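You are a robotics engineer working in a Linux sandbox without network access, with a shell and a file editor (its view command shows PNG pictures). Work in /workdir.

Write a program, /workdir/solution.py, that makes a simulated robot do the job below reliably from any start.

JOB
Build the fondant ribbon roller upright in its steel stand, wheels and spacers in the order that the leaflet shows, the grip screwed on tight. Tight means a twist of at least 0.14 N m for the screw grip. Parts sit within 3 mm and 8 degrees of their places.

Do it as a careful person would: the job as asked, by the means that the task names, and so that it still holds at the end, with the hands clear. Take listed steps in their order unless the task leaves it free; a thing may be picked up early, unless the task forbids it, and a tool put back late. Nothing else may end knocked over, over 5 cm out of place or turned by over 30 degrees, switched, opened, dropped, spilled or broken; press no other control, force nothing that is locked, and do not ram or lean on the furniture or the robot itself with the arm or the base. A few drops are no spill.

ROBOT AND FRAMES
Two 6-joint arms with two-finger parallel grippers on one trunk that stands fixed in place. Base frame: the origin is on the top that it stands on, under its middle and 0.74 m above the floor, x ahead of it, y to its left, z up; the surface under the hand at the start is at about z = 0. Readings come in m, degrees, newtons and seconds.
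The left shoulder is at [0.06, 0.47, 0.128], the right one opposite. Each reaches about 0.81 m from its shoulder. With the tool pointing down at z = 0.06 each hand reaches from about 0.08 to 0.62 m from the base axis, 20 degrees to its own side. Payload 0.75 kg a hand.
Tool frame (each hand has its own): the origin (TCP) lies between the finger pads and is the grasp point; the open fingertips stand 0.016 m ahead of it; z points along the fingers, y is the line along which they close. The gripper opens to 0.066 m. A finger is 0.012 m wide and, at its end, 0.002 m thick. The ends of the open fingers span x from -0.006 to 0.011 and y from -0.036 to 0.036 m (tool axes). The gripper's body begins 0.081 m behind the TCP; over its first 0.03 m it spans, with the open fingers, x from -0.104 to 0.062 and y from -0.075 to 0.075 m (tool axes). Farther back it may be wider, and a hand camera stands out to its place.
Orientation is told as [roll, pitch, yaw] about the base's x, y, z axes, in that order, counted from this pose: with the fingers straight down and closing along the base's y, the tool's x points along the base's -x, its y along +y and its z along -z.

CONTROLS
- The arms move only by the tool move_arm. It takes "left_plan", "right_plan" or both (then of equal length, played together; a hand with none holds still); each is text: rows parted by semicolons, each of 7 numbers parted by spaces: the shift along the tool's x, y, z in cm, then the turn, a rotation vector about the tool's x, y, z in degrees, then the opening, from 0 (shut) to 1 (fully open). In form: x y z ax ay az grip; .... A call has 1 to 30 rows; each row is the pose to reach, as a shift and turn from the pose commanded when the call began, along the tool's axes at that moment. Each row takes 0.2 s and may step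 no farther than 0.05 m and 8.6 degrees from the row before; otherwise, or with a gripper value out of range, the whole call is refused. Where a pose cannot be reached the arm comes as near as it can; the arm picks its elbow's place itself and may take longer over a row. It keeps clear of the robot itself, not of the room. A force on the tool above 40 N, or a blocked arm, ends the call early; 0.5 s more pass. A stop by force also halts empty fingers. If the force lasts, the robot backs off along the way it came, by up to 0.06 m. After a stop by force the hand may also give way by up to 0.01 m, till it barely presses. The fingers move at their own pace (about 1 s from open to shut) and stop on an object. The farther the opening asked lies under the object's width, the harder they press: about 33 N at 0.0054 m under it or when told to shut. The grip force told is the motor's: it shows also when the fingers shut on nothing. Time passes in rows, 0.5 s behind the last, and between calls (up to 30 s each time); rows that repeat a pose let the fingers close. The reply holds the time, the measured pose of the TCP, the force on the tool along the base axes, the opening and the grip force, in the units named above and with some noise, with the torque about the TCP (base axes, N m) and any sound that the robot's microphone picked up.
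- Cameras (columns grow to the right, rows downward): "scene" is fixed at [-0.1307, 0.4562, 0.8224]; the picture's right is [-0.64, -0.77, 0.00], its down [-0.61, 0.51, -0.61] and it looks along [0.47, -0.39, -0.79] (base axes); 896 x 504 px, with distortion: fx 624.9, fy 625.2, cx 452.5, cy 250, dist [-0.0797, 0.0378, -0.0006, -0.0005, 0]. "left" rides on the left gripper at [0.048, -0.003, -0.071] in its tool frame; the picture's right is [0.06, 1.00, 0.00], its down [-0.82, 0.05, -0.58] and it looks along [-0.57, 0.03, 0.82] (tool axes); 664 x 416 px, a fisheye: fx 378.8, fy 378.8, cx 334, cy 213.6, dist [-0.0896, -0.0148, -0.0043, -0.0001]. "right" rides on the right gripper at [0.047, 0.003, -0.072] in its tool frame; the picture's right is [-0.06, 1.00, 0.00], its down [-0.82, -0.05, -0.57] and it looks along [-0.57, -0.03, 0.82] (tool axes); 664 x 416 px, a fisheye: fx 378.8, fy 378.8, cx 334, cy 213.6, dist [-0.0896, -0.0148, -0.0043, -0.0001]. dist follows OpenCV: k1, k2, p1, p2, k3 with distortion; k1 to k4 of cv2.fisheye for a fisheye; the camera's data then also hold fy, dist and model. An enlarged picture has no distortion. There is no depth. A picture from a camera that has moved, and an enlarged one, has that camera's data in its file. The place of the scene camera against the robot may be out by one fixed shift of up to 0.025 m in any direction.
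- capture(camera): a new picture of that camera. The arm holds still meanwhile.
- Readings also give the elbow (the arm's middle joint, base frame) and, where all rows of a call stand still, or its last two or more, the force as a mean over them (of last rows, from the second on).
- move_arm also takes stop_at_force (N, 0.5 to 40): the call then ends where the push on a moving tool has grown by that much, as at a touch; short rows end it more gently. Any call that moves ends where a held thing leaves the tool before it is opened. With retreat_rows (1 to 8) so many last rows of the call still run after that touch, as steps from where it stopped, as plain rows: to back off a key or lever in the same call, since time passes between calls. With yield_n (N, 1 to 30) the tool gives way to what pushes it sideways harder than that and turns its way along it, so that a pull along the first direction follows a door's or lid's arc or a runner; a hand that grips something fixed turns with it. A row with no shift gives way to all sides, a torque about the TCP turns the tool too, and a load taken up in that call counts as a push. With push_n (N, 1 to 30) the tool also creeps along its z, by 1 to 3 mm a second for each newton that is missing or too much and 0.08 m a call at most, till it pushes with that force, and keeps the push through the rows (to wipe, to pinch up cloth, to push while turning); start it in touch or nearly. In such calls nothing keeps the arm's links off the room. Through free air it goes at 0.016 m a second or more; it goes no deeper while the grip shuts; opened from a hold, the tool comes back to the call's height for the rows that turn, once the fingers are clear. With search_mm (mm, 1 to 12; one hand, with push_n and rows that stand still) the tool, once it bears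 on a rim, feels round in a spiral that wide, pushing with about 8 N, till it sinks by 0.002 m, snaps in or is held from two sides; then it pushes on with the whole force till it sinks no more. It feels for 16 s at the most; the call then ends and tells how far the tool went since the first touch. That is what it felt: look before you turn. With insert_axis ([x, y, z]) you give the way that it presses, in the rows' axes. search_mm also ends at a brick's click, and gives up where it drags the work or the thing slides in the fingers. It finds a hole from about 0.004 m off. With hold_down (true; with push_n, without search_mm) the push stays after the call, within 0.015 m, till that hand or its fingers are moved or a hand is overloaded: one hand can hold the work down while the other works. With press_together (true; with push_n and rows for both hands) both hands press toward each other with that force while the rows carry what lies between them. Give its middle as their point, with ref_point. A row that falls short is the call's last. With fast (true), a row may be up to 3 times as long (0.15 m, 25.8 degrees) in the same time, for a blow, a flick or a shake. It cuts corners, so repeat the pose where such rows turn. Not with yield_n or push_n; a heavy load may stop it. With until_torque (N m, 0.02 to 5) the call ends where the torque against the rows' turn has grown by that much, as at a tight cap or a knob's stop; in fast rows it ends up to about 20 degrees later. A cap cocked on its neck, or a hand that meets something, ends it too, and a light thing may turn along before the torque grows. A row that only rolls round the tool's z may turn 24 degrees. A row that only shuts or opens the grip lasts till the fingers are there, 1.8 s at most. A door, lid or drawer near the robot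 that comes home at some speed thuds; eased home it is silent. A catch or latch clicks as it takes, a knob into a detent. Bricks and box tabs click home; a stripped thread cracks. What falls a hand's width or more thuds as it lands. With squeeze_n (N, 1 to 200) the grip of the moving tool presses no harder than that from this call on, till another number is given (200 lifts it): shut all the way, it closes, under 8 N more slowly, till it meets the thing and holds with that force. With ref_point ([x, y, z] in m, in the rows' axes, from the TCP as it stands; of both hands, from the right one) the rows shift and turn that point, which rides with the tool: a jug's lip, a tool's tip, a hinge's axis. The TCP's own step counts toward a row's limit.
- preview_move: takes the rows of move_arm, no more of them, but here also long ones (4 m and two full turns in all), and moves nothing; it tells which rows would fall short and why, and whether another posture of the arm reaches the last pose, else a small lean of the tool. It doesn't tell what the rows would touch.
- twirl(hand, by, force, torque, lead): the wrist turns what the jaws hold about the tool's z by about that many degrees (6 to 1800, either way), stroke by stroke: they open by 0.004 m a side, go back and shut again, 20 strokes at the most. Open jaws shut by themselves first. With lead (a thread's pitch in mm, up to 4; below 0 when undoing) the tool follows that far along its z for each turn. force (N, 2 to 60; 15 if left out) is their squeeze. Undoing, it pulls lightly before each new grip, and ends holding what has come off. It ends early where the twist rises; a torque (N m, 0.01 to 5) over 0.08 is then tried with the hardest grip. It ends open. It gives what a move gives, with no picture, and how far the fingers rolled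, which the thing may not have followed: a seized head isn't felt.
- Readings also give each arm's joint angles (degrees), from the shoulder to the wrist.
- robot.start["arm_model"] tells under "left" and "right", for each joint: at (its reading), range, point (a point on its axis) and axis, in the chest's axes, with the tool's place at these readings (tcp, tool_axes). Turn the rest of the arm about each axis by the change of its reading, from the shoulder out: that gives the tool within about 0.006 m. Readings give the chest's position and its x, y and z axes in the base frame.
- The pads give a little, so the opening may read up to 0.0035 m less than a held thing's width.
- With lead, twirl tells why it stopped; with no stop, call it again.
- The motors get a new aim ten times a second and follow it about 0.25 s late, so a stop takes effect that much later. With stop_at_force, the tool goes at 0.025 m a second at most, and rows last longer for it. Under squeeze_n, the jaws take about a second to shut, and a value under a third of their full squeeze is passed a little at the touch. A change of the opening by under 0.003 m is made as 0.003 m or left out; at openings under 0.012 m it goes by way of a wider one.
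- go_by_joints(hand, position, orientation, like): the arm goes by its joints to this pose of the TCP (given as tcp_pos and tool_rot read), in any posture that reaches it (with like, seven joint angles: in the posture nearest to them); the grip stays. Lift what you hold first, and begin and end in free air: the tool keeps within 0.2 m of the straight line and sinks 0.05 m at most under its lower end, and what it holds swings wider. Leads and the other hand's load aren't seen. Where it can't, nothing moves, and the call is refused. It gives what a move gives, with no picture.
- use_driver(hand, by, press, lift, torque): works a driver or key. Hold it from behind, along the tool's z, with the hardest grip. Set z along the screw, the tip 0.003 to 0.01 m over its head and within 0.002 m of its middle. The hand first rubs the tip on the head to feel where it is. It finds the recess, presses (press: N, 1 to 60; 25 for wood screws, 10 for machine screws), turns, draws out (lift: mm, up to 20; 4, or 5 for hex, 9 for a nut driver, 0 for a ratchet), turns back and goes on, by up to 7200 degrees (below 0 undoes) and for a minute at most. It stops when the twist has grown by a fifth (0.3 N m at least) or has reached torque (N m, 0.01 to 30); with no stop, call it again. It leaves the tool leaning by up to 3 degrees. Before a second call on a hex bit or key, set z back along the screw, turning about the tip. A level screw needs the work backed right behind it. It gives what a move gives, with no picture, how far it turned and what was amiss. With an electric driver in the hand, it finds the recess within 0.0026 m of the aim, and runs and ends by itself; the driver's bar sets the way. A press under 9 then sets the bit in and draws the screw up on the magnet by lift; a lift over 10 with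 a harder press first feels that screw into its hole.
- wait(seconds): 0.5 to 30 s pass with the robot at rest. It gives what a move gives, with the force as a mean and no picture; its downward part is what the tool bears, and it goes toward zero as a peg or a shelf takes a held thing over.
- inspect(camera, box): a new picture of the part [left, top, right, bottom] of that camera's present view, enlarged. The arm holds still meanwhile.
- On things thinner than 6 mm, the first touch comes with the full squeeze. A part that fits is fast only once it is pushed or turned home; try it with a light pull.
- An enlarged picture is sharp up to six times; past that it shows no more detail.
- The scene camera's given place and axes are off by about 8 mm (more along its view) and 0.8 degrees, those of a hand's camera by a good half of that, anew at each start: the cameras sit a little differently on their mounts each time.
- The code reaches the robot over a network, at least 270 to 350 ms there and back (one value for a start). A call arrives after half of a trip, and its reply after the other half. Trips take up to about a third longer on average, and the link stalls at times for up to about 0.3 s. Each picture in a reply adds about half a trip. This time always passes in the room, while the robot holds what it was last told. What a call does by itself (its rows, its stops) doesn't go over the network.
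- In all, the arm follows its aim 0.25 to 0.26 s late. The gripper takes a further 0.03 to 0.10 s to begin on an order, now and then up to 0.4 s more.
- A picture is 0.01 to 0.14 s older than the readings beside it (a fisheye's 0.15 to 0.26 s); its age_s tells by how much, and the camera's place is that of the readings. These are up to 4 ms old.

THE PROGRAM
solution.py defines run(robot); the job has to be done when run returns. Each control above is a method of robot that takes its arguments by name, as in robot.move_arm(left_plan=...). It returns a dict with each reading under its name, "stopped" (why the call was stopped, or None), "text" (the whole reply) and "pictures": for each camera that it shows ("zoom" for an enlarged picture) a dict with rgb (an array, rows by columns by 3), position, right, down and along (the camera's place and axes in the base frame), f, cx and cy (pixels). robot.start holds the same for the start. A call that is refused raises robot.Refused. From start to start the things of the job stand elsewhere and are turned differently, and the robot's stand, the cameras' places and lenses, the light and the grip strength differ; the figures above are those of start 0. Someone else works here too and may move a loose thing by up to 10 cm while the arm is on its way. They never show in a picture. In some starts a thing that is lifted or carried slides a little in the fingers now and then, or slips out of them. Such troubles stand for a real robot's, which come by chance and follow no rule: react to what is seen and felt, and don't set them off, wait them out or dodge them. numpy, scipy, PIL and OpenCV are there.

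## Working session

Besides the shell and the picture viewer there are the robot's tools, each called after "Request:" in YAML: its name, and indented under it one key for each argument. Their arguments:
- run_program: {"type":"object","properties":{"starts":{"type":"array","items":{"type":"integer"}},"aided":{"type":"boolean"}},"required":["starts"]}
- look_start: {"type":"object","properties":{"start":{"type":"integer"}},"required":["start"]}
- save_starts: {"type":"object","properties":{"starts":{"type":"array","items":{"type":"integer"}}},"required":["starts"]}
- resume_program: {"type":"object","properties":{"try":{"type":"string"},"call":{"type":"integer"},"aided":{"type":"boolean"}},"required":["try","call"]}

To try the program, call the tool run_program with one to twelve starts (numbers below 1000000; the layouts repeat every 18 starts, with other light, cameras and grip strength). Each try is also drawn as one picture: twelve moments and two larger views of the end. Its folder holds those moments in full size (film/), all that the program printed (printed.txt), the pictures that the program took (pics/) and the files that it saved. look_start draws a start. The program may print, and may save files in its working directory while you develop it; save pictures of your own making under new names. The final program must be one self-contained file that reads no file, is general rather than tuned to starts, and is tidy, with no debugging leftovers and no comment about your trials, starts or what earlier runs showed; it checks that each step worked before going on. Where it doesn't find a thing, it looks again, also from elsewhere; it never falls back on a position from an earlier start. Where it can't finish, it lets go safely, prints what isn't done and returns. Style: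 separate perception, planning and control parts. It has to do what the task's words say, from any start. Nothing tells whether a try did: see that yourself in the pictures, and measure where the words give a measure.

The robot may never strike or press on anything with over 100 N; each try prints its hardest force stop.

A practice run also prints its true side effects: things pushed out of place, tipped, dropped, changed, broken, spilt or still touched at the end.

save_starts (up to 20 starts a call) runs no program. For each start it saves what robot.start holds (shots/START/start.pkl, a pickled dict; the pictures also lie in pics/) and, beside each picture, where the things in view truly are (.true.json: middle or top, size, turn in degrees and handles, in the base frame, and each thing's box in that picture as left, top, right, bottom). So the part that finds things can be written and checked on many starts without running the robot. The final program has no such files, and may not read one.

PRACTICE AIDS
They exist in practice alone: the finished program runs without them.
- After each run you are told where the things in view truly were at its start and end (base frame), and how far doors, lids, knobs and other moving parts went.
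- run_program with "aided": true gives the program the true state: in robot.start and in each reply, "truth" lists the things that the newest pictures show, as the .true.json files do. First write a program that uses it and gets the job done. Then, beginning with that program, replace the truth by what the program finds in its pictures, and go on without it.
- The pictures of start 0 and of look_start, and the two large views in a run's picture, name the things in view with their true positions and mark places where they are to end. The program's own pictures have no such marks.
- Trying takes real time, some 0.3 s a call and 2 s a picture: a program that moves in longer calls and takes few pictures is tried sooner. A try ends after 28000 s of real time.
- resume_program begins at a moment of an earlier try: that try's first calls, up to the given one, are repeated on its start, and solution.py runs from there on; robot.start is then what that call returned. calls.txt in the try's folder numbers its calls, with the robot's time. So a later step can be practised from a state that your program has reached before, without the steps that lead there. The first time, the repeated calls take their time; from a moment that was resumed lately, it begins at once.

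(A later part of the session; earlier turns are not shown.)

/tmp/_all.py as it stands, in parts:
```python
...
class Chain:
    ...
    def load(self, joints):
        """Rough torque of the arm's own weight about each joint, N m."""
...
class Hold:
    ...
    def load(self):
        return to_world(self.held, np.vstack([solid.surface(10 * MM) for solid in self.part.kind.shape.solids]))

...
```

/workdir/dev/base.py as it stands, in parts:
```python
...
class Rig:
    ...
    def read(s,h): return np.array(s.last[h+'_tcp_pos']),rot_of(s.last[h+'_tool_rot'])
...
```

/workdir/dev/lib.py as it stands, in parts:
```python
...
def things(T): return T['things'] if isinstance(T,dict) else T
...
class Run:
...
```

```bash
cd /workdir && cat dev/lib.py dev/ck.py dev/mont.py; sed -n '/== 1 call/,$p' runs/012_start57/trace.txt | grep -v "^ rate" | cut -c1-190 | grep -v "^ tip\|^ shut" | head -120
```

```text
import glob,pickle,json,sys,time
_src=''.join(open(f).read() for f in sorted(glob.glob('/workdir/src/[a-y]_*.py')))
open('/tmp/_all.py','w').write(_src); exec(compile(_src,'/tmp/_all.py','exec'))
from PIL import Image
np.set_printoptions(linewidth=220,suppress=True,precision=2)
cv2.setNumThreads(1)
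def trace(tag,*a,**k):
    if VERBOSE: print(" ",tag,*[f"{n}={np.round(v,2) if not isinstance(v,str) else v}" for n,v in k.items() if n!="quiet"])
VERBOSE=0
def loadpic(path):
    p=json.load(open(path[:-4]+'.json')); p['rgb']=np.array(Image.open(path).convert('RGB')); return p
def readpose(d,h): return frame(d[h+'_tcp_pos'],Rotation.from_euler('xyz',d[h+'_tool_rot'],degrees=True).as_matrix()@FINGERS_DOWN)
def things(T): return T['things'] if isinstance(T,dict) else T
def draw(view,shape,pose,img,scale=1,col=(255,0,0),others=()):
    s=EdgeSearch(shape,pose,[view],.002,others)
    for u,v in (view.project(s.points)+.5)*scale-.5: cv2.circle(img,(int(round(u)),int(round(v))),1 if scale>2 else 0,col,-1)
def mont(ims,cols,out):
    h=max(i.shape[0] for i in ims); w=max(i.shape[1] for i in ims); M=np.zeros((h*((len(ims)+cols-1)//cols),w*cols,3),np.uint8)
    for k,i in enumerate(ims): M[k//cols*h:k//cols*h+i.shape[0],k%cols*w:k%cols*w+i.shape[1]]=i
    Image.fromarray(M).save(out)
class Run:
    def __init__(s,run):
        if not run.startswith('/'): run=glob.glob('/workdir/runs/'+run+'*')[0] if not '_' in run else '/workdir/runs/'+run
        s.dir=run; s.L=pickle.load(open(run+'/log.pkl','rb')); s.st=st=s.L[0][2]
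        s.cal={h:Calibration(Chain([.06,.47*k,.128]),readpose(st,h),dict(st['pictures'][h],rgb=loadpic(run+f'/pics/000_{h}.png')['rgb'])) for h,k in (('left',1),('right',-1))}
        fs=[f for f in sorted(glob.glob(run+'/pics/*.png'),key=lambda f:int(f.split('/')[-1].split('_')[0])) if '/000_' not in f]; s.pics=[]; last=st
        for i,(n,kw,d) in enumerate(s.L[1:]):
            if 'left_tcp_pos' in d: last=d
            if n in('capture','inspect'): s.pics.append(dict(f=fs.pop(0),side=kw['camera'],last=last,zoom=n=='inspect',i=i+1))
        s.T=things(st.get('truth',[]))
    def view(s,k):
        p=s.pics[k]; pic=loadpic(p['f']); h=p['side']
        if p['zoom']: pic['dist']=[1/3,2/15,17/315,62/2835]
        return View(pic,s.cal[h],p['last'][h+'_finger_gap'])
    def true(s,name): return [t for t in s.T if t['name']==name]
def surveyed(run,redo=False,n=24):
    import os
    R=Run(run); f=f'/tmp/cal_{R.dir.split("/")[-1]}.pkl'
    if redo or not os.path.exists(f):
        S=Surveyor(list(R.cal.values()))
        for k in range(n): S.add(R.view(k))
        R.S=S; pickle.dump(([c.errors for c in R.cal.values()],[(m.kind.name,m.place) for m in S.rings()]),open(f,'wb'))
    e,R.rings=pickle.load(open(f,'rb'))
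    for c,x in zip(R.cal.values(),e): c.set_errors(x)
    R.views=[R.view(k) for k in range(n)]
    A=np.array([p for n,p in R.rings])[:,:2]
    if R.T:
        B=np.array([min([np.array(t['centre'][:2]) for t in R.true(n)],key=lambda c:length(c-p[:2])) for n,p in R.rings]); a=A-A.mean(0); b=B-B.mean(0)
        th=np.arctan2((b[:,0]*a[:,1]-b[:,1]*a[:,0]).sum(),(a*b).sum()); Q=about(2,th); R.W=frame(np.r_[A.mean(0),0]-Q@np.r_[B.mean(0),0],Q); R.res=length(to_world(R.W,np.c_[B,B[:,0]*0])[:,:2]-A); R.th=th
    return R
RUNS=['007_start27']+[f'008_start{s}' for s in (18,19,21,22,23,24,26,29,30,31,33,45)]
KINDS={k.name:k for k in ORDER+[STAND]}
def notes(run,tags=None):
    R=Run(run); byi={p['i']:k for k,p in enumerate(R.pics)}; k=None; truth=[]
    for i,(n,kw,d) in enumerate(R.L):
        if i in byi: k=byi[i]; truth=things(d.get('truth',[]))
        if n=='note' and (tags is None or kw['tag'] in tags):
            def mk(k=k,kw=kw):
                v=R.view(k); v.tool=kw['tool']; v.pose=kw['cam']; v.eye=v.pose[:3,3]; return v
            yield dict(kw,view=mk,truth=truth,zoom=R.pics[k]['zoom'],f=R.pics[k]['f'],run=R)
def overlay(view,shape,pose,others=(),size=300,text='',least=45):
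    P=view.project(EdgeSearch(shape,pose,[view],.002,others).points); P=P if len(P) else view.project(pose[:3,3])[None]
    c=(P.min(0)+P.max(0))/2; r=max((P.max(0)-P.min(0)).max()*.65,least); h=size/2; k=h/r
    im=cv2.warpAffine(view.rgb,np.array([[k,0,h-k*c[0]],[0,k,h-k*c[1]]]),(size,size),flags=cv2.INTER_CUBIC)
    for u,v in (P-c)*k+h: cv2.circle(im,(int(round(u)),int(round(v))),1,(255,0,0),-1)
    cv2.putText(im,text,(3,14),0,.5,(0,160,0),2); return im
R10=[f'010_start{s}' for s in (36,38,39,42,43,46,50,51,53)]
exec(open('/workdir/dev/lib.py').read())
class U(pickle.Unpickler):
    def persistent_load(s,p): return None if p[0]=='robot' else globals()[p[1]]
def load(path): return U(open(path,'rb')).load()
def hmimg(H,x=(-.12,.6),y=(-.42,.45),k=2):
    i0,j0=H.cells(np.array([x[0],y[0]])); i1,j1=H.cells(np.array([x[1],y[1]])); T=H.top[i0:i1,j0:j1]
    im=cv2.applyColorMap(np.uint8(np.clip(np.sqrt(T/.2)*255,0,255)),cv2.COLORMAP_TURBO)[...,::-1].copy(); im[T==0]=0
    return cv2.resize(im[::-1,::-1],None,fx=k,fy=k,interpolation=0)
import sys
from PIL import Image, ImageDraw
out=sys.argv[1]; cols=int(sys.argv[2]); w=int(sys.argv[3]); fs=sys.argv[4:]
ims=[Image.open(f).convert('RGB') for f in fs]
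h=max(int(w*i.height/i.width) for i in ims)
M=Image.new('RGB',(w*cols,h*((len(ims)+cols-1)//cols)))
for k,(i,f) in enumerate(zip(ims,fs)):
    i=i.resize((w,int(w*i.height/i.width)),Image.LANCZOS); ImageDraw.Draw(i).text((3,3),f.split('/')[-1],fill=(255,0,0)); M.paste(i,((k%cols)*w,(k//cols)*h))
M.save(out)
== 1 call 78 t=201
 take #9 c80 washer lk 0.92 sup 0.69/86 moved [ 0.1 -0.4  0. ] [0. 0. 0.] arm=left tilt=0.0 rest=False
 hand #10 c86 washer lk 0.83 sup 0.63/67 moved [-1.1  0.7  0.8] [ 0.3  0.4 -0. ] 
 hand #12 c88 washer lk 0.81 sup 0.60/67 moved [-0.1  0.   0.1] [-0.1  0.3 -0. ] 
 over  miss=[-0.6  0.2  0.4] turn=[-0.4 -0.1  0. ]
   stop c92 move_arm: stopped in row 3 (left hand): the force on the tool changed by as much as was asked; the commanded pose now lies on the row's line, as far along as the tool got
 hand #13 c94 washer lk 0.79 sup 0.60/67 moved [-0. -0.  0.] [0. 0. 0.] 
 in  miss=[ 0.9 -0.1 58.6] drop=33.0
!! the washer did not go onto the rod @['mount', 'onto_rod']
== trouble call 94 t=232
 hand #14 c97 washer lk 0.84 sup 0.63/67 moved [ 0.1 -0.1 -0.1] [-0.1  0.1 -0. ] 
 hand #16 c99 washer lk 0.82 sup 0.62/67 moved [-0.   0.   0.1] [0.1 0.1 0. ] 
 over  miss=[-0.8  0.5  1.6] turn=[-0.2  0.2  0.1]
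 hand #17 c105 washer lk 0.69 sup 0.52/38 moved [0.  0.4 3.6] [-15.1  -8.4  -0.1] 
 in  miss=[ 2.1 -0.1  3.5] drop=33.0
 built #18 c108 washer lk 0.92 sup 0.69/35 moved [ 0.8 -0.2 -0.8] [ 0.  0. -0.] 
== 2 call 108 t=258
 take #19 c110 edge w lk 0.86 sup 0.45/141 moved [0.2 0.1 0. ] [0. 0. 0.] arm=left tilt=0.0 rest=False
 hand #20 c121 edge w lk 0.88 sup 0.46/115 moved [-0.6  0.7  1.4] [ 0.7 -0.1  0. ] 
 hand #22 c123 edge w lk 0.90 sup 0.48/115 moved [-0.   0.   0.1] [0.1 0.  0. ] 
 over  miss=[-0.5  0.1  1.7] turn=[-0.6  0.5  0. ]
 hand #23 c129 edge w lk 0.86 sup 0.46/77 moved [ 0.1 -0.1 -0.3] [-1.2 -0.4  0. ] 
 in  miss=[ 2.1 -0.8 -0.6] drop=26.0
 built #24 c132 edge w lk 0.71 sup 0.38/113 moved [0.9 0.4 1.7] [ 0.  0. -0.] 
== 3 call 132 t=303
 take #25 c134 narrow lk 0.96 sup 0.72/75 moved [ 0.6 -0.6  0. ] [0. 0. 0.] arm=left tilt=10.0 rest=False
 hand #26 c145 narrow lk 0.89 sup 0.67/54 moved [-0.1  0.4 -0. ] [-0.5  0.1 -0.1] 
 hand #28 c147 narrow lk 0.86 sup 0.64/54 moved [-0.1  0.2  0.3] [0.4 0.2 0. ] 
 over  miss=[-0.1  0.7  0.8] turn=[ 0.  -0.1  0.1]
   stop c149 move_arm: stopped in row 9 (left hand): the force on the tool changed by as much as was asked; the commanded pose now lies on the row's line, as far along as the tool got
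 hand #29 c151 narrow lk 0.79 sup 0.59/60 moved [-1.1  1.6  4.1] [-22.  -12.6  -0.6] 
 in  miss=[ 0.4  4.1 61.9] drop=15.0
   stop c152 move_arm: stopped in row 2 (left hand): the force on the tool changed by as much as was asked; the commanded pose now lies on the row's line, as far along as the tool got
 hand #30 c154 narrow lk 0.91 sup 0.68/60 moved [ 0.1 -0.4 -0.3] [-2.6 -1.7 -0. ] 
 in  miss=[-0.4  3.8 61.5] drop=15.0
   stop c155 move_arm: stopped in row 2 (left hand): the force on the tool changed by as much as was asked; the commanded pose now lies on the row's line, as far along as the tool got
 hand #31 c157 narrow lk 0.93 sup 0.70/59 moved [ 0.1 -0.1 -0.1] [-0.9 -0.6  0. ] 
 in  miss=[-0.3  3.8 61.3] drop=15.0
 built #32 c160 narrow lk 0.00 sup 0.13/40 moved [ 0.3  1.4 -0.4] [ 0.  0. -0.] 
!! the narrow spacer is not seen in its place @['mount', 'confirm']
== trouble call 160 t=347
 map  parts=10 views=24 odd=[('screw grip', ([ 346.8, -138.5,   25.2]), ([-0.5, -0.8, -0.3])), ('narrow spacer', ([331.3, 121.8,   3.5]), ([-0.1,  0.1,  1. ]))]
 take #33 c215 narrow lk 0.98 sup 0.74/75 moved [ 0.2 -0.4  0. ] [0. 0. 0.] arm=left tilt=10.0 rest=False
 hand #34 c223 narrow lk 0.91 sup 0.69/54 moved [0.1 0.7 0.1] [-0.4 -0.1 -0. ] 
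 hand #36 c225 narrow lk 0.87 sup 0.65/54 moved [-0.1  0.2  0.2] [ 0.2  0.2 -0. ] 
 over  miss=[-0.1 -0.6  3.1] turn=[-0.2 -0.  -0.2]
 hand #37 c228 narrow lk 0.75 sup 0.56/25 moved [-0.   0.1  0. ] [0.4 0.1 0. ] 
 in  miss=[ 1.5  1.  -1.8] drop=15.0
 built #38 c231 narrow lk 0.99 sup 0.74/47 moved [ 1.1 -0.3  0.3] [ 0.  0. -0.] 
== 4 call 231 t=503
 take #39 c233 stitch lk 0.88 sup 0.36/197 moved [ 0.7 -0.1  0. ] [0. 0. 0.] arm=left tilt=0.0 rest=False
 hand #40 c243 stitch lk 0.84 sup 0.34/174 moved [0.  1.2 1.4] [-0.1  0.2  0. ] 
 hand #42 c245 stitch lk 0.83 sup 0.34/175 moved [0.1 0.1 0.3] [ 0.8 -0.1  0. ] 
 over  miss=[0.2 0.2 1.3] turn=[-0.3  0.1  0.2]
 hand #43 c250 stitch lk 0.68 sup 0.28/123 moved [ 0.1 -0.1 -0.4] [-0.8  0.  -0. ] 
 in  miss=[ 1.   0.  -0.6] drop=3.0
 built #44 c253 stitch lk 0.96 sup 0.39/156 moved [ 1.1 -0.1 -0.1] [ 0.  0. -0.] 
== 5 call 253 t=551
 take #45 c255 medium lk 0.90 sup 0.67/76 moved [ 0.6 -0.1  0. ] [0. 0. 0.] arm=left tilt=0.0 rest=False
 hand #46 c261 medium lk 0.88 sup 0.66/58 moved [-0.1  0.6  0.4] [-0.  -0.2 -0. ] 
 hand #48 c263 medium lk 0.91 sup 0.68/59 moved [0.  0.1 0. ] [0.1 0.  0. ] 
 over  miss=[ 1.1 -2.2 -3.8] turn=[-0.7  0.5  0.1]
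 hand #49 c269 medium lk 1.08 sup 0.81/28 moved [-0.3  0.5  0.2] [ 1.7  0.7 -0. ] 
 in  miss=[ 1.9 -2.2  1. ] drop=11.0
 built #50 c272 medium lk 1.08 sup 0.82/45 moved [-0.  -0.1 -0.6] [ 0.  0. -0.] 
== 6 call 272 t=587
 take #51 c274 stitch lk 0.93 sup 0.38/197 moved [0.9 0.5 0. ] [0. 0. 0.] arm=left tilt=0.0 rest=False
 hand #52 c285 stitch lk 0.86 sup 0.35/174 moved [0.8 0.2 1. ] [0.3 1.6 0. ] 
 hand #54 c287 stitch lk 0.85 sup 0.35/171 moved [-0.   0.1  0.3] [0.  0.4 0. ] 
 over  miss=[-0.3  0.3 -0.1] turn=[ 0.1  0.1 -0.1]
 hand #55 c292 stitch lk 0.78 sup 0.32/124 moved [ 0.1 -0.1 -0.2] [-0.4  0.3 -0. ] 
 in  miss=[ 0.3 -0.8  0.2] drop=3.0
 built #56 c295 stitch lk 0.76 sup 0.31/152 moved [ 0.2 -0.4 -0.4] [ 0.  0. -0.] 
== 7 call 295 t=634
!! no hand has room to move the narrow spacer @['mount', 'fetch', 'plan_step']
== trouble call 295 t=634
 map  parts=6 views=24 odd=[('screw grip', ([ 346.9, -138.5,   25.6]), ([-0.5, -0.8, -0.3])), ('narrow spacer', ([331.3, 121.4,   3.8]), ([-0.1,  0.1,  1. ]))]
 take #57 c349 narrow lk 0.63 sup 0.47/74 moved [-0.1 -0.1  0. ] [-0.7 -0.5  0.2] arm=left tilt=28.1876 rest=False
 hand #58 c360 narrow lk 0.16 sup 0.14/59 moved [-1.2  2.7 -1.6] [0.5 0.1 0.1] 
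!! the narrow spacer cannot be made out between the fingers @['mount', 'onto_rod', 'over_rod', 'look_past', 'check']
== trouble call 360 t=778
 hand #59 c363 narrow lk 0.25 sup 0.19/54 moved [-4.3  6.3  4.2] [12.2  7.7 -0.1] 
!! the narrow spacer cannot be made out between the fingers @['mount', 'onto_rod', 'over_rod', 'look_past', 'check']
== trouble call 363 t=783
 hand #60 c366 narrow lk 0.25 sup 0.19/54 moved [-4.5  6.3  4.3] [12.2  8.  -0.1] 
!! the narrow spacer cannot be made out between the fingers @['mount', 'onto_rod', 'over_rod', 'look_past', 'check']
== trouble call 366 t=789
 down  miss=[ 0.7  0.2 -1.4]
 map  parts=6 views=24 odd=[('screw grip', ([ 346.8, -138.6,   25.7]), ([-0.5, -0.8, -0.3])), ('narrow spacer', ([ 76. , 181.9,   4. ]), ([0., 0., 1.]))]
 take #61 c424 narrow lk 0.60 sup 0.45/76 moved [-1.1  1.4  0. ] [ 0.  0. -0.] arm=left tilt=0.0 rest=False
 hand #62 c434 narrow lk 0.82 sup 0.62/56 moved [ 0.6  0.2 -2.2] [1.9 0.7 0. ] 
 hand #64 c436 narrow lk 0.78 sup 0.58/54 moved [ 0.1 -0.1 -0.2] [-0.3 -0.1 -0. ] 
 over  miss=[-0.4 -0.  -0.3] turn=[-0.  -0.  -0.1]
 hand #65 c439 narrow lk 1.00 sup 0.75/28 moved [ 0.8 -1.2 -2.2] [-15.6  -8.9   0.1] 
 in  miss=[ 2.1 -2.1 -2.8] drop=3.0
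 built #66 c442 narrow lk 1.06 sup 0.80/44 moved [0.2 0.  0.4] [ 0.  0. -0.] 
== 8 call 442 t=953
 take #67 c445 edge w lk 0.92 sup 0.49/141 moved [0.2 1.  0. ] [0. 0. 0.] arm=left tilt=0.0 rest=False
 hand #68 c455 edge w lk 0.92 sup 0.49/117 moved [-0.5  1.2  0.8] [0.7 0.3 0. ] 
 hand #70 c457 edge w lk 0.89 sup 0.47/118 moved [ 0.  0. -0.] [-0.2 -0.1 -0. ] 
 over  miss=[-1.5  1.  -5.6] turn=[0.4 1.1 0.2]
 hand #71 c463 edge w lk 0.97 sup 0.52/82 moved [ 0.1 -0.1 -0.3] [-0.5 -0.3  0. ] 
 in  miss=[-0.1 -0.4  0.1] drop=3.0
 built #72 c466 edge w lk 0.75 sup 0.40/115 moved [0.1 0.2 1. ] [ 0.  0. -0.] 
== 9 call 466 t=1004
 take #73 c468 wide s lk 0.94 sup 0.71/79 moved [-0.1  0.1  0. ] [0. 0. 0.] arm=left tilt=20.0 rest=False
 hand #74 c477 wide s lk 1.08 sup 0.81/55 moved [-0.2 -0.5  0.5] [-0.1 -0.3  0.1] 
 hand #76 c479 wide s lk 1.07 sup 0.80/55 moved [-0.1 -0.  -0. ] [ 0.   0.1 -0. ] 
 over  miss=[-0.2 -0.6  3.4] turn=[-0.3 -0.  -0.2]
 hand #77 c482 wide s lk 0.96 sup 0.72/34 moved [ 0.1 -0.1 -0.2] [0.3 0.  0. ] 
 in  miss=[-0.1  0.5 -1.1] drop=3.0
 built #78 c485 wide s lk 1.07 sup 0.80/47 moved [ 0.3 -0.1 -1. ] [ 0.  0. -0.] 
== 10 call 485 t=1040
 take #79 c487 wavy w lk 0.97 sup 0.53/141 moved [0.2 0.6 0. ] [0. 0. 0.] arm=left tilt=0.0 rest=False
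 hand #80 c498 wavy w lk 0.97 sup 0.54/116 moved [ 0.5 -0.6  1. ] [-0.  -0.1  0. ] 
 hand #82 c500 wavy w lk 0.96 sup 0.53/116 moved [-0.   0.   0.1] [ 0.1 -0.  -0. ] 
 over  miss=[ 0.3 -0.1  0.9] turn=[-0.3 -0.2  0.1]
 hand #83 c503 wavy w lk 0.92 sup 0.50/85 moved [-0.  -0.3 -0.8] [-1.   0.6  0. ] 
 in  miss=[ 0.7  0.8 -3.2] drop=3.0
 built #84 c506 wavy w lk 1.14 sup 0.63/115 moved [ 1.4  0.1 -0.9] [ 0.  0. -0.] 
```

```bash
cd /workdir && sed -n '/== 2 call/,/== 3 call/p;/== 6 call/,$p' runs/012_start67/trace.txt | grep -v "^ rate" | cut -c1-190 | head -70
```

```text
== 2 call 105 t=271
 take #17 c108 edge w lk 0.62 sup 0.33/136 moved [-1.1  0.   0. ] [0. 0. 0.] arm=left tilt=10.0 rest=False
 shut  miss=[-0.  -0.3  1.1] gap=0.0507
 hand #18 c117 edge w lk 1.00 sup 0.53/113 moved [ 0.7 -1.1  1.5] [ 0.1 -0.2  0.1] 
 tip #19 c117  lk 0.32 sup 0.32/46 moved [-1.1 -0.8  0. ] [0. 0. 0.] 
 hand #20 c119 edge w lk 1.10 sup 0.59/112 moved [-0.   0.1  0.2] [-0.1  0.2 -0. ] 
 over  miss=[-0.5  0.2  1. ] turn=[-0.1 -0.3 -0.1]
   stop c122 move_arm: stopped in row 3 (left hand): the force on the tool changed by as much as was asked; the commanded pose now lies on the row's line, as far along as the tool got
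 hand #21 c124 edge w lk 1.09 sup 0.58/113 moved [-0. -0. -0.] [-0.   0.1 -0. ] 
 in  miss=[-1.8 -0.4 68.2] drop=20.0
!! the edge wheel did not go onto the rod @['mount', 'onto_rod']
== trouble call 124 t=310
 hand #22 c127 edge w lk 1.01 sup 0.54/112 moved [ 0.  -0.1 -0.1] [ 0.2 -0.4  0.1] 
 tip #23 c127  lk 0.36 sup 0.36/46 moved [-0.8 -0.4  0. ] [0. 0. 0.] 
 hand #24 c129 edge w lk 1.09 sup 0.58/112 moved [0.  0.1 0.1] [-0.2  0.3 -0.1] 
 over  miss=[-0.   1.   0.8] turn=[ 0.2 -0.4  0.1]
   stop c134 move_arm: stopped in row 3 (left hand): the force on the tool changed by as much as was asked; the commanded pose now lies on the row's line, as far along as the tool got
 hand #25 c136 edge w lk 1.08 sup 0.57/112 moved [-0. -0. -0.] [-0.1  0.1 -0. ] 
 in  miss=[-0.1 -1.2 69.9] drop=20.0
!! the edge wheel did not go onto the rod @['mount', 'onto_rod']
== trouble call 136 t=327
 hand #26 c139 edge w lk 1.02 sup 0.54/113 moved [0.  0.1 0. ] [ 0.3 -0.3  0.1] 
 tip #27 c139  lk 0.39 sup 0.39/46 moved [-1.  -0.7  0. ] [0. 0. 0.] 
 hand #28 c141 edge w lk 1.09 sup 0.58/112 moved [-0.  -0.1 -0. ] [-0.3  0.2 -0.1] 
 over  miss=[ 0.6 -0.4 -5.1] turn=[ 0.4 -0.4 -0.1]
   stop c146 move_arm: stopped in row 3 (left hand): the force on the tool changed by as much as was asked; the commanded pose now lies on the row's line, as far along as the tool got
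 hand #29 c148 edge w lk 1.04 sup 0.55/96 moved [-0.  0. -0.] [ 0.   0.1 -0. ] 
 in  miss=[-0.6 -2.  58.3] drop=20.0
   stop c149 move_arm: stopped in row 5 (left hand): the force on the tool changed by as much as was asked; the commanded pose now lies on the row's line, as far along as the tool got
 hand #30 c151 edge w lk 1.11 sup 0.59/88 moved [-0.   0.  -0.1] [-0.   0.1 -0. ] 
 in  miss=[-1.3 -1.9 45.6] drop=20.0
 hand #31 c153 edge w lk 1.00 sup 0.53/84 moved [0. 0. 0.] [-0.3  0.1 -0. ] 
 in  miss=[-1.9 -1.9 -2.3] drop=20.0
 built #32 c156 edge w lk 0.39 sup 0.21/95 moved [-1.3  0.3  1.9] [0. 0. 0.] 
== 3 call 156 t=358
== 6 call 217 t=504
 take #52 c220 stitch lk 0.70 sup 0.29/189 moved [-0.3 -1.1  0. ] [0. 0. 0.] arm=left tilt=10.0 rest=False
 shut  miss=[ 0.1 -0.6  0.1] gap=0.0473
 hand #53 c226 stitch lk 0.79 sup 0.32/163 moved [-0.1 -0.7  2.6] [-1.1 -1.4  0.1] 
 tip #54 c226  lk 0.39 sup 0.39/46 moved [-0.8 -0.8  0. ] [0. 0. 0.] 
 hand #55 c228 stitch lk 0.83 sup 0.34/164 moved [-0.1 -0.1  0.3] [-1.6 -0.5 -0. ] 
 over  miss=[ 0.3  0.1 -1.7] turn=[-0.2  0.1 -0.3]
   stop c230 move_arm: stopped in row 2 (left hand): the force on the tool changed by as much as was asked; the commanded pose now lies on the row's line, as far along as the tool got
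 hand #56 c232 stitch lk 0.83 sup 0.34/166 moved [-0.   0.1  0.1] [-0.2 -0.  -0. ] 
 in  miss=[-0.9 -1.4 55.2] drop=3.0
!! the stitch wheel did not go onto the rod @['mount', 'onto_rod']
== trouble call 232 t=541
 hand #57 c235 stitch lk 0.76 sup 0.31/164 moved [-0.1  0.2  0.1] [ 0.7 -0.3  0.1] 
 tip #58 c235  lk 0.38 sup 0.38/45 moved [-1.3 -0.9  0. ] [0. 0. 0.] 
 hand #59 c237 stitch lk 0.81 sup 0.33/167 moved [ 0.1 -0.2 -0.1] [-1.1 -0.3 -0. ] 
 over  miss=[ 0.6 -0.   0.5] turn=[-0.1 -0.1  0.1]
   stop c239 move_arm: stopped in row 3 (left hand): the force on the tool changed by as much as was asked; the commanded pose now lies on the row's line, as far along as the tool got
 hand #60 c241 stitch lk 0.83 sup 0.34/165 moved [ 0.1 -0.1 -0. ] [-0.1 -0.2  0. ] 
 in  miss=[-0.8 -1.6 54. ] drop=3.0
!! the stitch wheel did not go onto the rod @['mount', 'onto_rod']
== trouble call 241 t=560
 hand #61 c244 stitch lk 0.82 sup 0.34/164 moved [-0.1  0.2  0.1] [1.3 0.3 0. ] 
 tip #62 c244  lk 0.43 sup 0.43/46 moved [-1.1 -0.9  0. ] [0. 0. 0.] 
 hand #63 c246 stitch lk 0.84 sup 0.34/165 moved [ 0.1 -0.2 -0.1] [-1.2 -0.3 -0. ] 
 over  miss=[-0.1 -0.2 -0. ] turn=[ 0.1 -0.   0.1]
   stop c248 move_arm: stopped in row 2 (left hand): the force on the tool changed by as much as was asked; the commanded pose now lies on the row's line, as far along as the tool got
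 hand #64 c250 stitch lk 0.80 sup 0.33/166 moved [ 0.  0. -0.] [-0.3  0.4 -0. ] 
 in  miss=[-1.3 -1.3 57.6] drop=3.0
!! the stitch wheel did not go onto the rod @['mount', 'onto_rod']
== trouble call 250 t=577
 down  miss=[0.9 0.2 0.4]
 map  parts=7 views=24 odd=[('stitch wheel', ([ 65.4, 216.3,  10. ]), ([0., 0., 1.])), ('screw grip', ([ 133.5, -275.6,   16.1]), ([-0.,  1., -0.]))]
 take #65 c308 stitch lk 0.12 sup 0.06/187 moved [-4. -2.  0.] [0. 0. 0.] arm=left tilt=10.0 rest=False
!! the stitch wheel is not where it was @['mount', 'fetch', 'grasp']
== trouble call 308 t=711
```

```bash
cd /workdir && cat src/c_shapes.py | sed -n 95,203p; cat > dev/t40.py <<'E'
exec(open('/workdir/dev/lib.py').read())
R=Run(sys.argv[1]); a,b=int(sys.argv[2]),int(sys.argv[3]); name=sys.argv[4] if len(sys.argv)>4 else 'screw grip'
c=0
for n,kw,d in R.L[1:]:
    if n=='note': continue
    c+=1
    if a<=c<=b:
        h='left' if 'left_plan' in kw or kw.get('hand')=='left' or kw.get('camera')=='left' else 'right'
        tr=[t for t in things(d.get('truth',[])) if t['name']==name]
        o={k:v for k,v in kw.items() if not k.endswith('plan') and k not in('position','orientation','like','hand')}
        rows=len(kw.get(h+'_plan','').split(';'))
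        print(c,n[:7],rows,o,'|',*( [np.array(d[h+'_tcp_pos'])*1000,'j7',d[h+'_joint angles'][-1],'F',d[h+'_contact_force'],'T',d[h+'_torque'],'gap',d[h+'_finger_gap'],d[h+'_grip_force']] if h+'_tcp_pos' in d else []),[ (t['centre'],t.get('yaw_deg',t.get('turn'))) for t in tr][:1],(d.get('stopped') or '')[:50])
E
python dev/t40.py 012_start62 476 484; python dev/t40.py 012_start62 588 606;  python dev/t40.py 012_start62 659 678
```

```text
        self.lines += [segment(corners[k - 1], corners[k]) for k in range(4)]
        return self

    def edges(self, eye):
        """Points and directions of all creases, and of the outlines as seen from eye."""
        lines = self.lines + [(points + side * radius * unit(np.cross(directions, points - eye)), directions)
                              for points, directions, radius in self.fillets for side in (-1, 1)]
        for (r0, z0), (r1, z1) in self.cones:
            slope = (r1 - r0) / (z1 - z0)
            grazing = (r0 + slope * (eye[2] - z0)) / max(np.hypot(eye[0], eye[1]), 1e-9)
            if abs(grazing) < 1 and z1 - z0 > 3 * MM:
                for side in (-1, 1):
                    spoke = about(2, np.arctan2(eye[1], eye[0]) + side * np.arccos(grazing))[:, 0]
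                    lines.append(segment(spoke * r0 + UP * z0, spoke * r1 + UP * z1))
        return np.vstack([line[0] for line in lines]), np.vstack([line[1] for line in lines])


# A shape's origin is the middle of its underside; clarity is the share of its edges that a picture usually shows.
Kind = namedtuple("Kind", "name shape hue width height clarity", defaults=[0.75])

BORE = 13.6  # mm, across the mouth of every ring's hole
PEG_SEAT = 0.020  # height at which the rings lie on their peg boards


def wheel(name, hue, width, clarity, tooth=0.0):
    shape = Shape().round(26, 0, 6).round(width - 2 * tooth, 2.2, 3.8).mark_round(BORE, 6)
    return Kind(name, shape.mark_round(width, 3.8) if tooth else shape, hue, width * MM, 6 * MM, clarity)


def spacer(name, hue, width, height):
    return Kind(name, Shape().round(width, 0, height).mark_round(BORE, height), hue, width * MM, height * MM)


EDGE_WHEEL = wheel("edge wheel", None, 52, 0.53)
STITCH_WHEEL = wheel("stitch wheel", 54, 48.6, 0.41, tooth=2.7)
WAVY_WHEEL = wheel("wavy wheel", 24, 52, 0.55)
WASHER = spacer("washer", None, 34, 4)
NARROW_SPACER = spacer("narrow spacer", 324, 28, 5)
MEDIUM_SPACER = spacer("medium spacer", 224, 28, 10)
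WIDE_SPACER = spacer("wide spacer", 120, 28, 19)
RINGS = [EDGE_WHEEL, STITCH_WHEEL, WAVY_WHEEL, WASHER, NARROW_SPACER, MEDIUM_SPACER, WIDE_SPACER]

# The order that the leaflet shows, from the spindle's flange upward.
LEAFLET = [WASHER, EDGE_WHEEL, NARROW_SPACER, STITCH_WHEEL, MEDIUM_SPACER, STITCH_WHEEL,
           NARROW_SPACER, EDGE_WHEEL, WIDE_SPACER, WAVY_WHEEL, WASHER]

PURPLE = 273
SHANK = Shape().rounded_square(22, 0, 58, 3.3)
SPINDLE = Kind("spindle", Shape(SHANK.solids).round(32, 58, 62).round(12, 62, 150.2).round(12, 150.2, 154, 8.2),
               PURPLE, 32 * MM, 154 * MM, 0.6)
GRIP = Kind("screw grip", Shape().round(32, 0, 4).round(27.7, 4, 43).round(27.7, 43, 47.3, 21.8),
            PURPLE, 32 * MM, 48 * MM, 0.55)
STAND = Kind("stand", Shape().square(48.8, 0, 40.5).mark_square(24.2, 40.5), None, 48.8 * MM, 40.5 * MM)
ROD_TIP = Shape().round(12, -3.8, 0, 8.2)
PEG = Kind("peg", Shape().round(20, 0, 20).round(12, 20, 30), None, 20 * MM, 30 * MM)
MAT = Kind("whatever a loose part lies on", Shape().round(110, -1, 0), None, 110 * MM, 0.0)
ORDER = [SPINDLE] + LEAFLET + [GRIP]
FLANGE_TOP = 62 * MM  # on the spindle, above the end of its shank
BOARD_TOP = 10 * MM
SOCKET_FLOOR = 8 * MM  # where the spindle's shank ends in the stand


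class Part:
    """A thing of known shape, and where it is believed to be."""

    def __init__(self, kind, pose):
        self.kind, self.pose = kind, pose

    def corners(self):
        return to_world(self.pose, np.vstack([solid.corners for solid in self.kind.shape.solids]))

    def distance(self, points):
        return np.min([solid.distance(to_local(self.pose, points)) for solid in self.kind.shape.solids], 0)


FULL_GAP = 0.066
PAD_X = 3 * MM  # the middle of the finger pads, along the tool's x
PINCH = np.array([PAD_X, 0, 8 * MM])  # where the pads press on a part
FINGERTIP = np.array([[8.6, 2.6, 15.6], [-1.2, 0.06, 16.2]]) * MM  # two corners of the end of a shut finger


def both_fingers(points, gap):
    points = np.asarray(points) + [0, gap / 2, 0]
    return points, points * [1, -1, 1]


def finger_solids(gap):
    """The two fingers at this opening, in the tool frame."""
    outline = [(x, y, z) for xs, ys, z in [((-1.2, 8.7), (0, 2.7), 16.2), ((-25, 26), (6, 29), -48), ((-20, 20), (6, 30), -81)]
               for x in xs for y in ys]
    return [Solid(points) for points in both_fingers(np.array(outline) * MM, gap)]


def open_finger_edges():
    """The edges of the open fingers that the hand's camera sees against the room."""
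    ends = np.array([FINGERTIP[0] / MM, (14.2, 14.3, -12), (8, 0.12, 16.25), FINGERTIP[1] / MM, FINGERTIP[1] / MM, (-11.3, 2.8, -12)])
    shape = Shape()
    shape.lines = [segment(a, b) for points in both_fingers(ends * MM, FULL_GAP) for a, b in zip(points[::2], points[1::2])]
    return shape


HAND_BODY = [block((-23, 23), (-76, 76), (-108, -81)),  # finger rail
             block((-43, 37), (-50, 50), (-110, -98)),  # back plate
             block((20, 65), (-10, 10), (-105, -80)),  # hand camera
             Solid(np.array([(x, y, z) for x, z in [(-40, -88), (-100, -96), (-119, -126), (-75, -150), (-40, -145)]
                             for y in (-29, 29)]) * MM),  # second camera and its bracket
             block((-45, 28), (-30, 30), (-230, -100))]  # motor and wrist


476 capture 1 {'camera': 'left'} | [([0.301, 0.02, 0.197], None)] 
477 move_ar 3 {} | [308.3  29.3 194.2] j7 -1.8 F [5.9, -10.1, 1.8] T [-0.15, -0.15, 0.0] gap 0.0263 21.0 [([0.3, 0.021, 0.194], None)] 
478 move_ar 2 {} | [307.1  28.8 194.5] j7 -1.8 F [2.6, -5.4, -1.4] T [-0.2, -0.15, 0.01] gap 0.0263 21.3 [([0.299, 0.021, 0.194], None)] 
479 move_ar 7 {} | [307.   28.3 184.8] j7 -1.8 F [9.6, -18.1, 7.3] T [0.32, 0.12, -0.01] gap 0.0263 20.6 [([0.299, 0.02, 0.184], None)] 
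480 move_ar 16 {} | [295.4  17.8 187.4] j7 110.8 F [0.1, -5.4, 0.2] T [0.31, 0.08, -0.02] gap 0.0 11.0 [([0.305, 0.03, 0.185], None)] stopped in row 16 (left hand): the held thing left
481 go_by_j 1 {} | [293.8  17.  187. ] j7 110.7 F [-1.6, 1.5, -4.7] T [0.03, -0.09, 0.02] gap 0.0 10.9 [([0.304, 0.029, 0.185], None)] 
482 move_ar 2 {'squeeze_n': 200} | [294.6  17.2 188.6] j7 110.8 F [3.4, -7.7, 3.5] T [0.17, 0.03, 0.04] gap 0.0434 0.0 [([0.298, 0.02, 0.184], None)] 
483 move_ar 6 {} | [294.2  17.3 239.1] j7 111.3 F [-9.3, 16.6, -9.0] T [-0.15, -0.18, 0.0] gap 0.0434 0.1 [([0.298, 0.02, 0.184], None)] 
484 move_ar 2 {'squeeze_n': 200} | [294.3  17.3 239.1] j7 111.6 F [-4.1, 7.7, -2.8] T [0.2, 0.1, -0.03] gap 0.0592 0.0 [([0.298, 0.02, 0.184], None)] 
588 move_ar 2 {'squeeze_n': 15} | [306.5  25.7 182.4] j7 111.5 F [4.8, -9.1, 10.9] T [0.23, 0.19, 0.01] gap 0.0266 12.1 [([0.299, 0.019, 0.174], None)] 
589 move_ar 16 {'until_torque': 0.08} | [305.8  25.4 182. ] j7 -7.1 F [-1.3, 3.6, 3.6] T [-0.23, -0.01, 0.04] gap 0.0266 12.3 [([0.298, 0.017, 0.174], None)] 
590 move_ar 15 {'until_torque': 0.08} | [305.6  25.5 181.2] j7 -118.0 F [-4.0, 9.3, 0.4] T [-0.18, 0.04, 0.02] gap 0.0266 12.3 [([0.296, 0.018, 0.173], None)] 
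591 move_ar 2 {'squeeze_n': 200} | [306.   25.7 180.7] j7 -118.2 F [2.2, -1.9, 4.7] T [0.18, 0.16, -0.03] gap 0.0436 0.0 [([0.298, 0.02, 0.173], None)] 
592 move_ar 23 {} | [305.2  28.3 181. ] j7 1.6 F [2.3, -4.8, -1.7] T [-0.15, -0.19, -0.04] gap 0.0436 0.1 [([0.298, 0.02, 0.173], None)] 
593 move_ar 22 {} | [307.   27.1 186.2] j7 111.6 F [6.8, -15.0, 3.0] T [0.24, 0.07, 0.01] gap 0.0436 0.0 [([0.298, 0.02, 0.173], None)] 
594 move_ar 2 {'squeeze_n': 15} | [307.1  27.6 187.3] j7 111.7 F [1.9, -2.4, -0.4] T [-0.11, 0.03, 0.01] gap 0.0263 14.2 [([0.299, 0.02, 0.173], None)] 
595 move_ar 30 {'until_torque': 0.08} | [306.9  27.9 188.3] j7 9.3 F [1.6, -2.0, -0.3] T [0.06, 0.13, -0.03] gap 0.0263 13.4 [([0.299, 0.021, 0.174], None)] stopped in row 14 (left hand): the torque grew by 
596 go_by_j 1 {} | [306.6  27.8 188.3] j7 9.3 F [-2.2, 6.5, -4.4] T [-0.13, -0.15, 0.02] gap 0.0263 13.8 [([0.298, 0.021, 0.174], None)] 
597 move_ar 2 {'squeeze_n': 200} | [306.4  27.5 188.6] j7 9.3 F [-3.7, 5.6, -4.1] T [-0.17, -0.15, 0.02] gap 0.0443 0.0 [([0.298, 0.02, 0.172], None)] 
598 move_ar 21 {} | [307.2  26.9 180.8] j7 111.5 F [-3.0, 6.0, -1.2] T [-0.21, -0.09, -0.04] gap 0.0443 0.0 [([0.298, 0.02, 0.172], None)] 
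599 move_ar 2 {'squeeze_n': 200} | [307.4  26.9 180.4] j7 111.5 F [-4.7, 7.6, 0.5] T [-0.27, -0.05, -0.08] gap 0.0265 20.8 [([0.299, 0.019, 0.172], None)] 
600 move_ar 20 {'until_torque': 0.22} | [306.   26.6 179.4] j7 83.0 F [-6.4, 11.8, -0.4] T [-0.15, -0.1, 0.23] gap 0.0265 21.4 [([0.298, 0.02, 0.172], None)] 
601 move_ar 20 {'until_torque': 0.22} | [306.5  26.7 178.5] j7 55.4 F [4.8, -8.8, 12.0] T [0.29, 0.17, 0.3] gap 0.0265 21.0 [([0.298, 0.019, 0.172], None)] 
602 move_ar 23 {'until_torque': 0.08} | [320.4  36.7 178.7] j7 -80.6 F [2.9, -3.6, 3.6] T [-0.16, 0.0, -0.05] gap 0.0 16.3 [([0.294, 0.013, 0.173], None)] stopped in row 18 (left hand): the held thing left
603 go_by_j 1 {} | [320.2  38.  179. ] j7 -80.6 F [-3.5, 5.5, -3.2] T [0.0, 0.02, 0.0] gap 0.0 16.6 [([0.293, 0.014, 0.173], None)] 
604 move_ar 2 {'squeeze_n': 200} | [320.6  36.7 179.1] j7 -80.6 F [-0.7, 2.1, -1.9] T [-0.1, -0.12, 0.04] gap 0.0434 0.1 [([0.298, 0.021, 0.172], None)] 
605 move_ar 6 {} | [319.6  36.5 228.4] j7 -81.2 F [-10.3, 17.5, -10.5] T [-0.2, -0.17, -0.05] gap 0.0434 0.2 [([0.298, 0.021, 0.172], None)] 
606 move_ar 2 {'squeeze_n': 200} | [319.6  36.3 228.1] j7 -81.1 F [-0.6, 2.8, 0.8] T [0.23, 0.12, -0.01] gap 0.0592 0.0 [([0.298, 0.021, 0.172], None)] 
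659 capture 1 {'camera': 'left'} | [([0.298, 0.021, 0.172], None)] 
660 move_ar 4 {} | [308.5  27.9 186.3] j7 -2.4 F [9.0, -20.5, 6.4] T [0.2, 0.1, 0.01] gap 0.0439 0.1 [([0.298, 0.021, 0.172], None)] 
661 move_ar 2 {} | [307.8  29.8 186.9] j7 -2.4 F [8.8, -15.8, 3.4] T [-0.2, -0.09, -0.01] gap 0.0439 0.1 [([0.298, 0.021, 0.172], None)] 
662 move_ar 2 {} | [306.2  28.8 187.1] j7 -2.4 F [4.6, -7.8, 0.7] T [0.22, 0.07, -0.02] gap 0.0439 0.1 [([0.298, 0.021, 0.172], None)] 
663 move_ar 2 {} | [307.3  29.1 187.5] j7 -2.4 F [3.8, -6.1, -0.3] T [0.14, 0.18, 0.04] gap 0.0439 0.2 [([0.298, 0.021, 0.172], None)] 
664 move_ar 5 {} | [307.2  28.2 170.6] j7 -2.4 F [9.6, -18.5, 4.8] T [0.18, 0.13, 0.0] gap 0.0439 0.0 [([0.298, 0.021, 0.172], None)] 
665 move_ar 2 {'squeeze_n': 200} | [306.5  28.8 170.5] j7 -2.5 F [0.3, 0.1, 0.1] T [-0.25, -0.07, -0.02] gap 0.0263 21.0 [([0.298, 0.021, 0.173], None)] 
666 move_ar 16 {} | [306.4  26.7 170.7] j7 111.5 F [-2.3, 4.8, 1.3] T [0.26, 0.11, -0.02] gap 0.0263 21.3 [([0.298, 0.02, 0.173], None)] 
667 move_ar 2 {} | [306.6  26.  170.6] j7 111.5 F [0.0, 0.1, 8.5] T [-0.08, 0.12, -0.06] gap 0.0263 21.0 [([0.299, 0.019, 0.173], None)] 
668 move_ar 16 {'until_torque': 0.08} | [304.9  27.  170.2] j7 17.0 F [1.1, -0.9, 0.7] T [-0.06, 0.07, -0.1] gap 0.0263 20.9 [([0.297, 0.019, 0.172], None)] stopped in row 15 (left hand): the torque grew by 
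669 go_by_j 1 {} | [304.8  27.2 170.3] j7 17.1 F [-3.2, 6.5, -1.0] T [-0.4, -0.04, -0.08] gap 0.0263 21.0 [([0.297, 0.019, 0.172], None)] 
670 move_ar 2 {'squeeze_n': 200} | [304.5  27.1 170.6] j7 17.1 F [-4.0, 6.7, -4.1] T [-0.14, -0.16, 0.01] gap 0.0443 0.0 [([0.298, 0.02, 0.172], None)] 
671 move_ar 19 {} | [307.4  27.8 171.5] j7 111.3 F [-7.5, 12.4, -4.3] T [-0.04, -0.08, -0.05] gap 0.0443 0.1 [([0.298, 0.02, 0.172], None)] 
672 move_ar 2 {'squeeze_n': 200} | [307.6  27.5 171.4] j7 111.7 F [-3.7, 4.1, 2.5] T [0.2, 0.11, -0.01] gap 0.0261 21.0 [([0.299, 0.019, 0.172], None)] 
673 move_ar 20 {'until_torque': 0.22} | [307.   27.3 171.2] j7 97.3 F [3.7, -6.8, 3.0] T [0.09, 0.14, -0.02] gap 0.0263 21.2 [([0.299, 0.02, 0.172], None)] stopped in row 12 (left hand): the torque grew by 
674 go_by_j 1 {} | [307.   27.1 171.3] j7 97.3 F [0.2, -2.8, -1.0] T [-0.02, -0.17, 0.04] gap 0.0263 21.6 [([0.299, 0.02, 0.172], None)] 
675 move_ar 2 {'squeeze_n': 200} | [306.7  27.  171.4] j7 97.3 F [0.8, -1.0, -0.5] T [0.02, -0.04, 0.02] gap 0.0443 0.1 [([0.298, 0.02, 0.172], None)] 
676 move_ar 6 {} | [305.8  27.8 221.2] j7 97.2 F [-10.2, 19.2, -10.0] T [-0.16, -0.14, -0.01] gap 0.0443 0.0 [([0.298, 0.02, 0.172], None)] 
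677 capture 1 {'camera': 'left'} | [([0.298, 0.02, 0.172], None)] 
678 move_ar 24 {} | [249.1 503.4 297.2] j7 -10.8 F [7.6, 0.1, 7.3] T [0.03, 0.24, 0.07] gap 0.0443 0.1 [([0.298, 0.02, 0.172], None)] 
```

```bash
cd /workdir && python - <<'E'
import pickle
L=pickle.load(open('runs/012_start62/log.pkl','rb'))
for n,kw,d in L[::-1]:
    if d.get('truth'):
        T=d['truth']; T=T['things'] if isinstance(T,dict) else T
        print([t for t in T if t['name']=='screw grip']); print(d['text'][:1500]); break
E
ls runs/012_start62 | grep -v "^tr_\|^ck_"
```

```text
[{'name': 'screw grip', 'centre': [0.298, 0.02, 0.172], 'size': [0.032, 0.032, 0.048], 'yaw': 84.0, 'tilt': 0, 'foot_top_z': [0.148, 0.196]}]
t: 1680.3
left_tcp_pos: [0.2491, 0.5034, 0.2972]
left_tool_rot: [2.4, 3.1, -2.8]
left_contact_force: [7.6, 0.1, 7.3]
left_torque: [0.03, 0.24, 0.07]
left_finger_gap: 0.0443
left_grip_force: 0.1
left_joint angles: [-7.1, -28.2, 0.0, 103.5, -3.0, 107.3, -10.8]
left_elbow: [-0.029, 0.4591, 0.4211]
right_tcp_pos: [0.2598, -0.5027, 0.2975]
right_tool_rot: [-2.8, 0.8, -0.2]
right_contact_force: [0.1, 0.1, 0.0]
right_torque: [0.01, -0.01, 0.02]
right_finger_gap: 0.0661
right_grip_force: 0.0
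right_joint angles: [-6.4, -27.6, 0.0, 103.0, -3.0, 105.1, -7.0]
right_elbow: [-0.0258, -0.46, 0.421]
left joints allow a turn about the tool's z of: [160.0, -180.0]
chest position: [0.0, -0.0001, 0.1282]
chest axes: [[1.0, 0.0, 0.0], [0.0, 1.0, 0.0], [0.0, 0.0, 1.0]]
calls.txt
film
film.png
log.pkl
pics
printed.txt
solution.py
trace.txt
```

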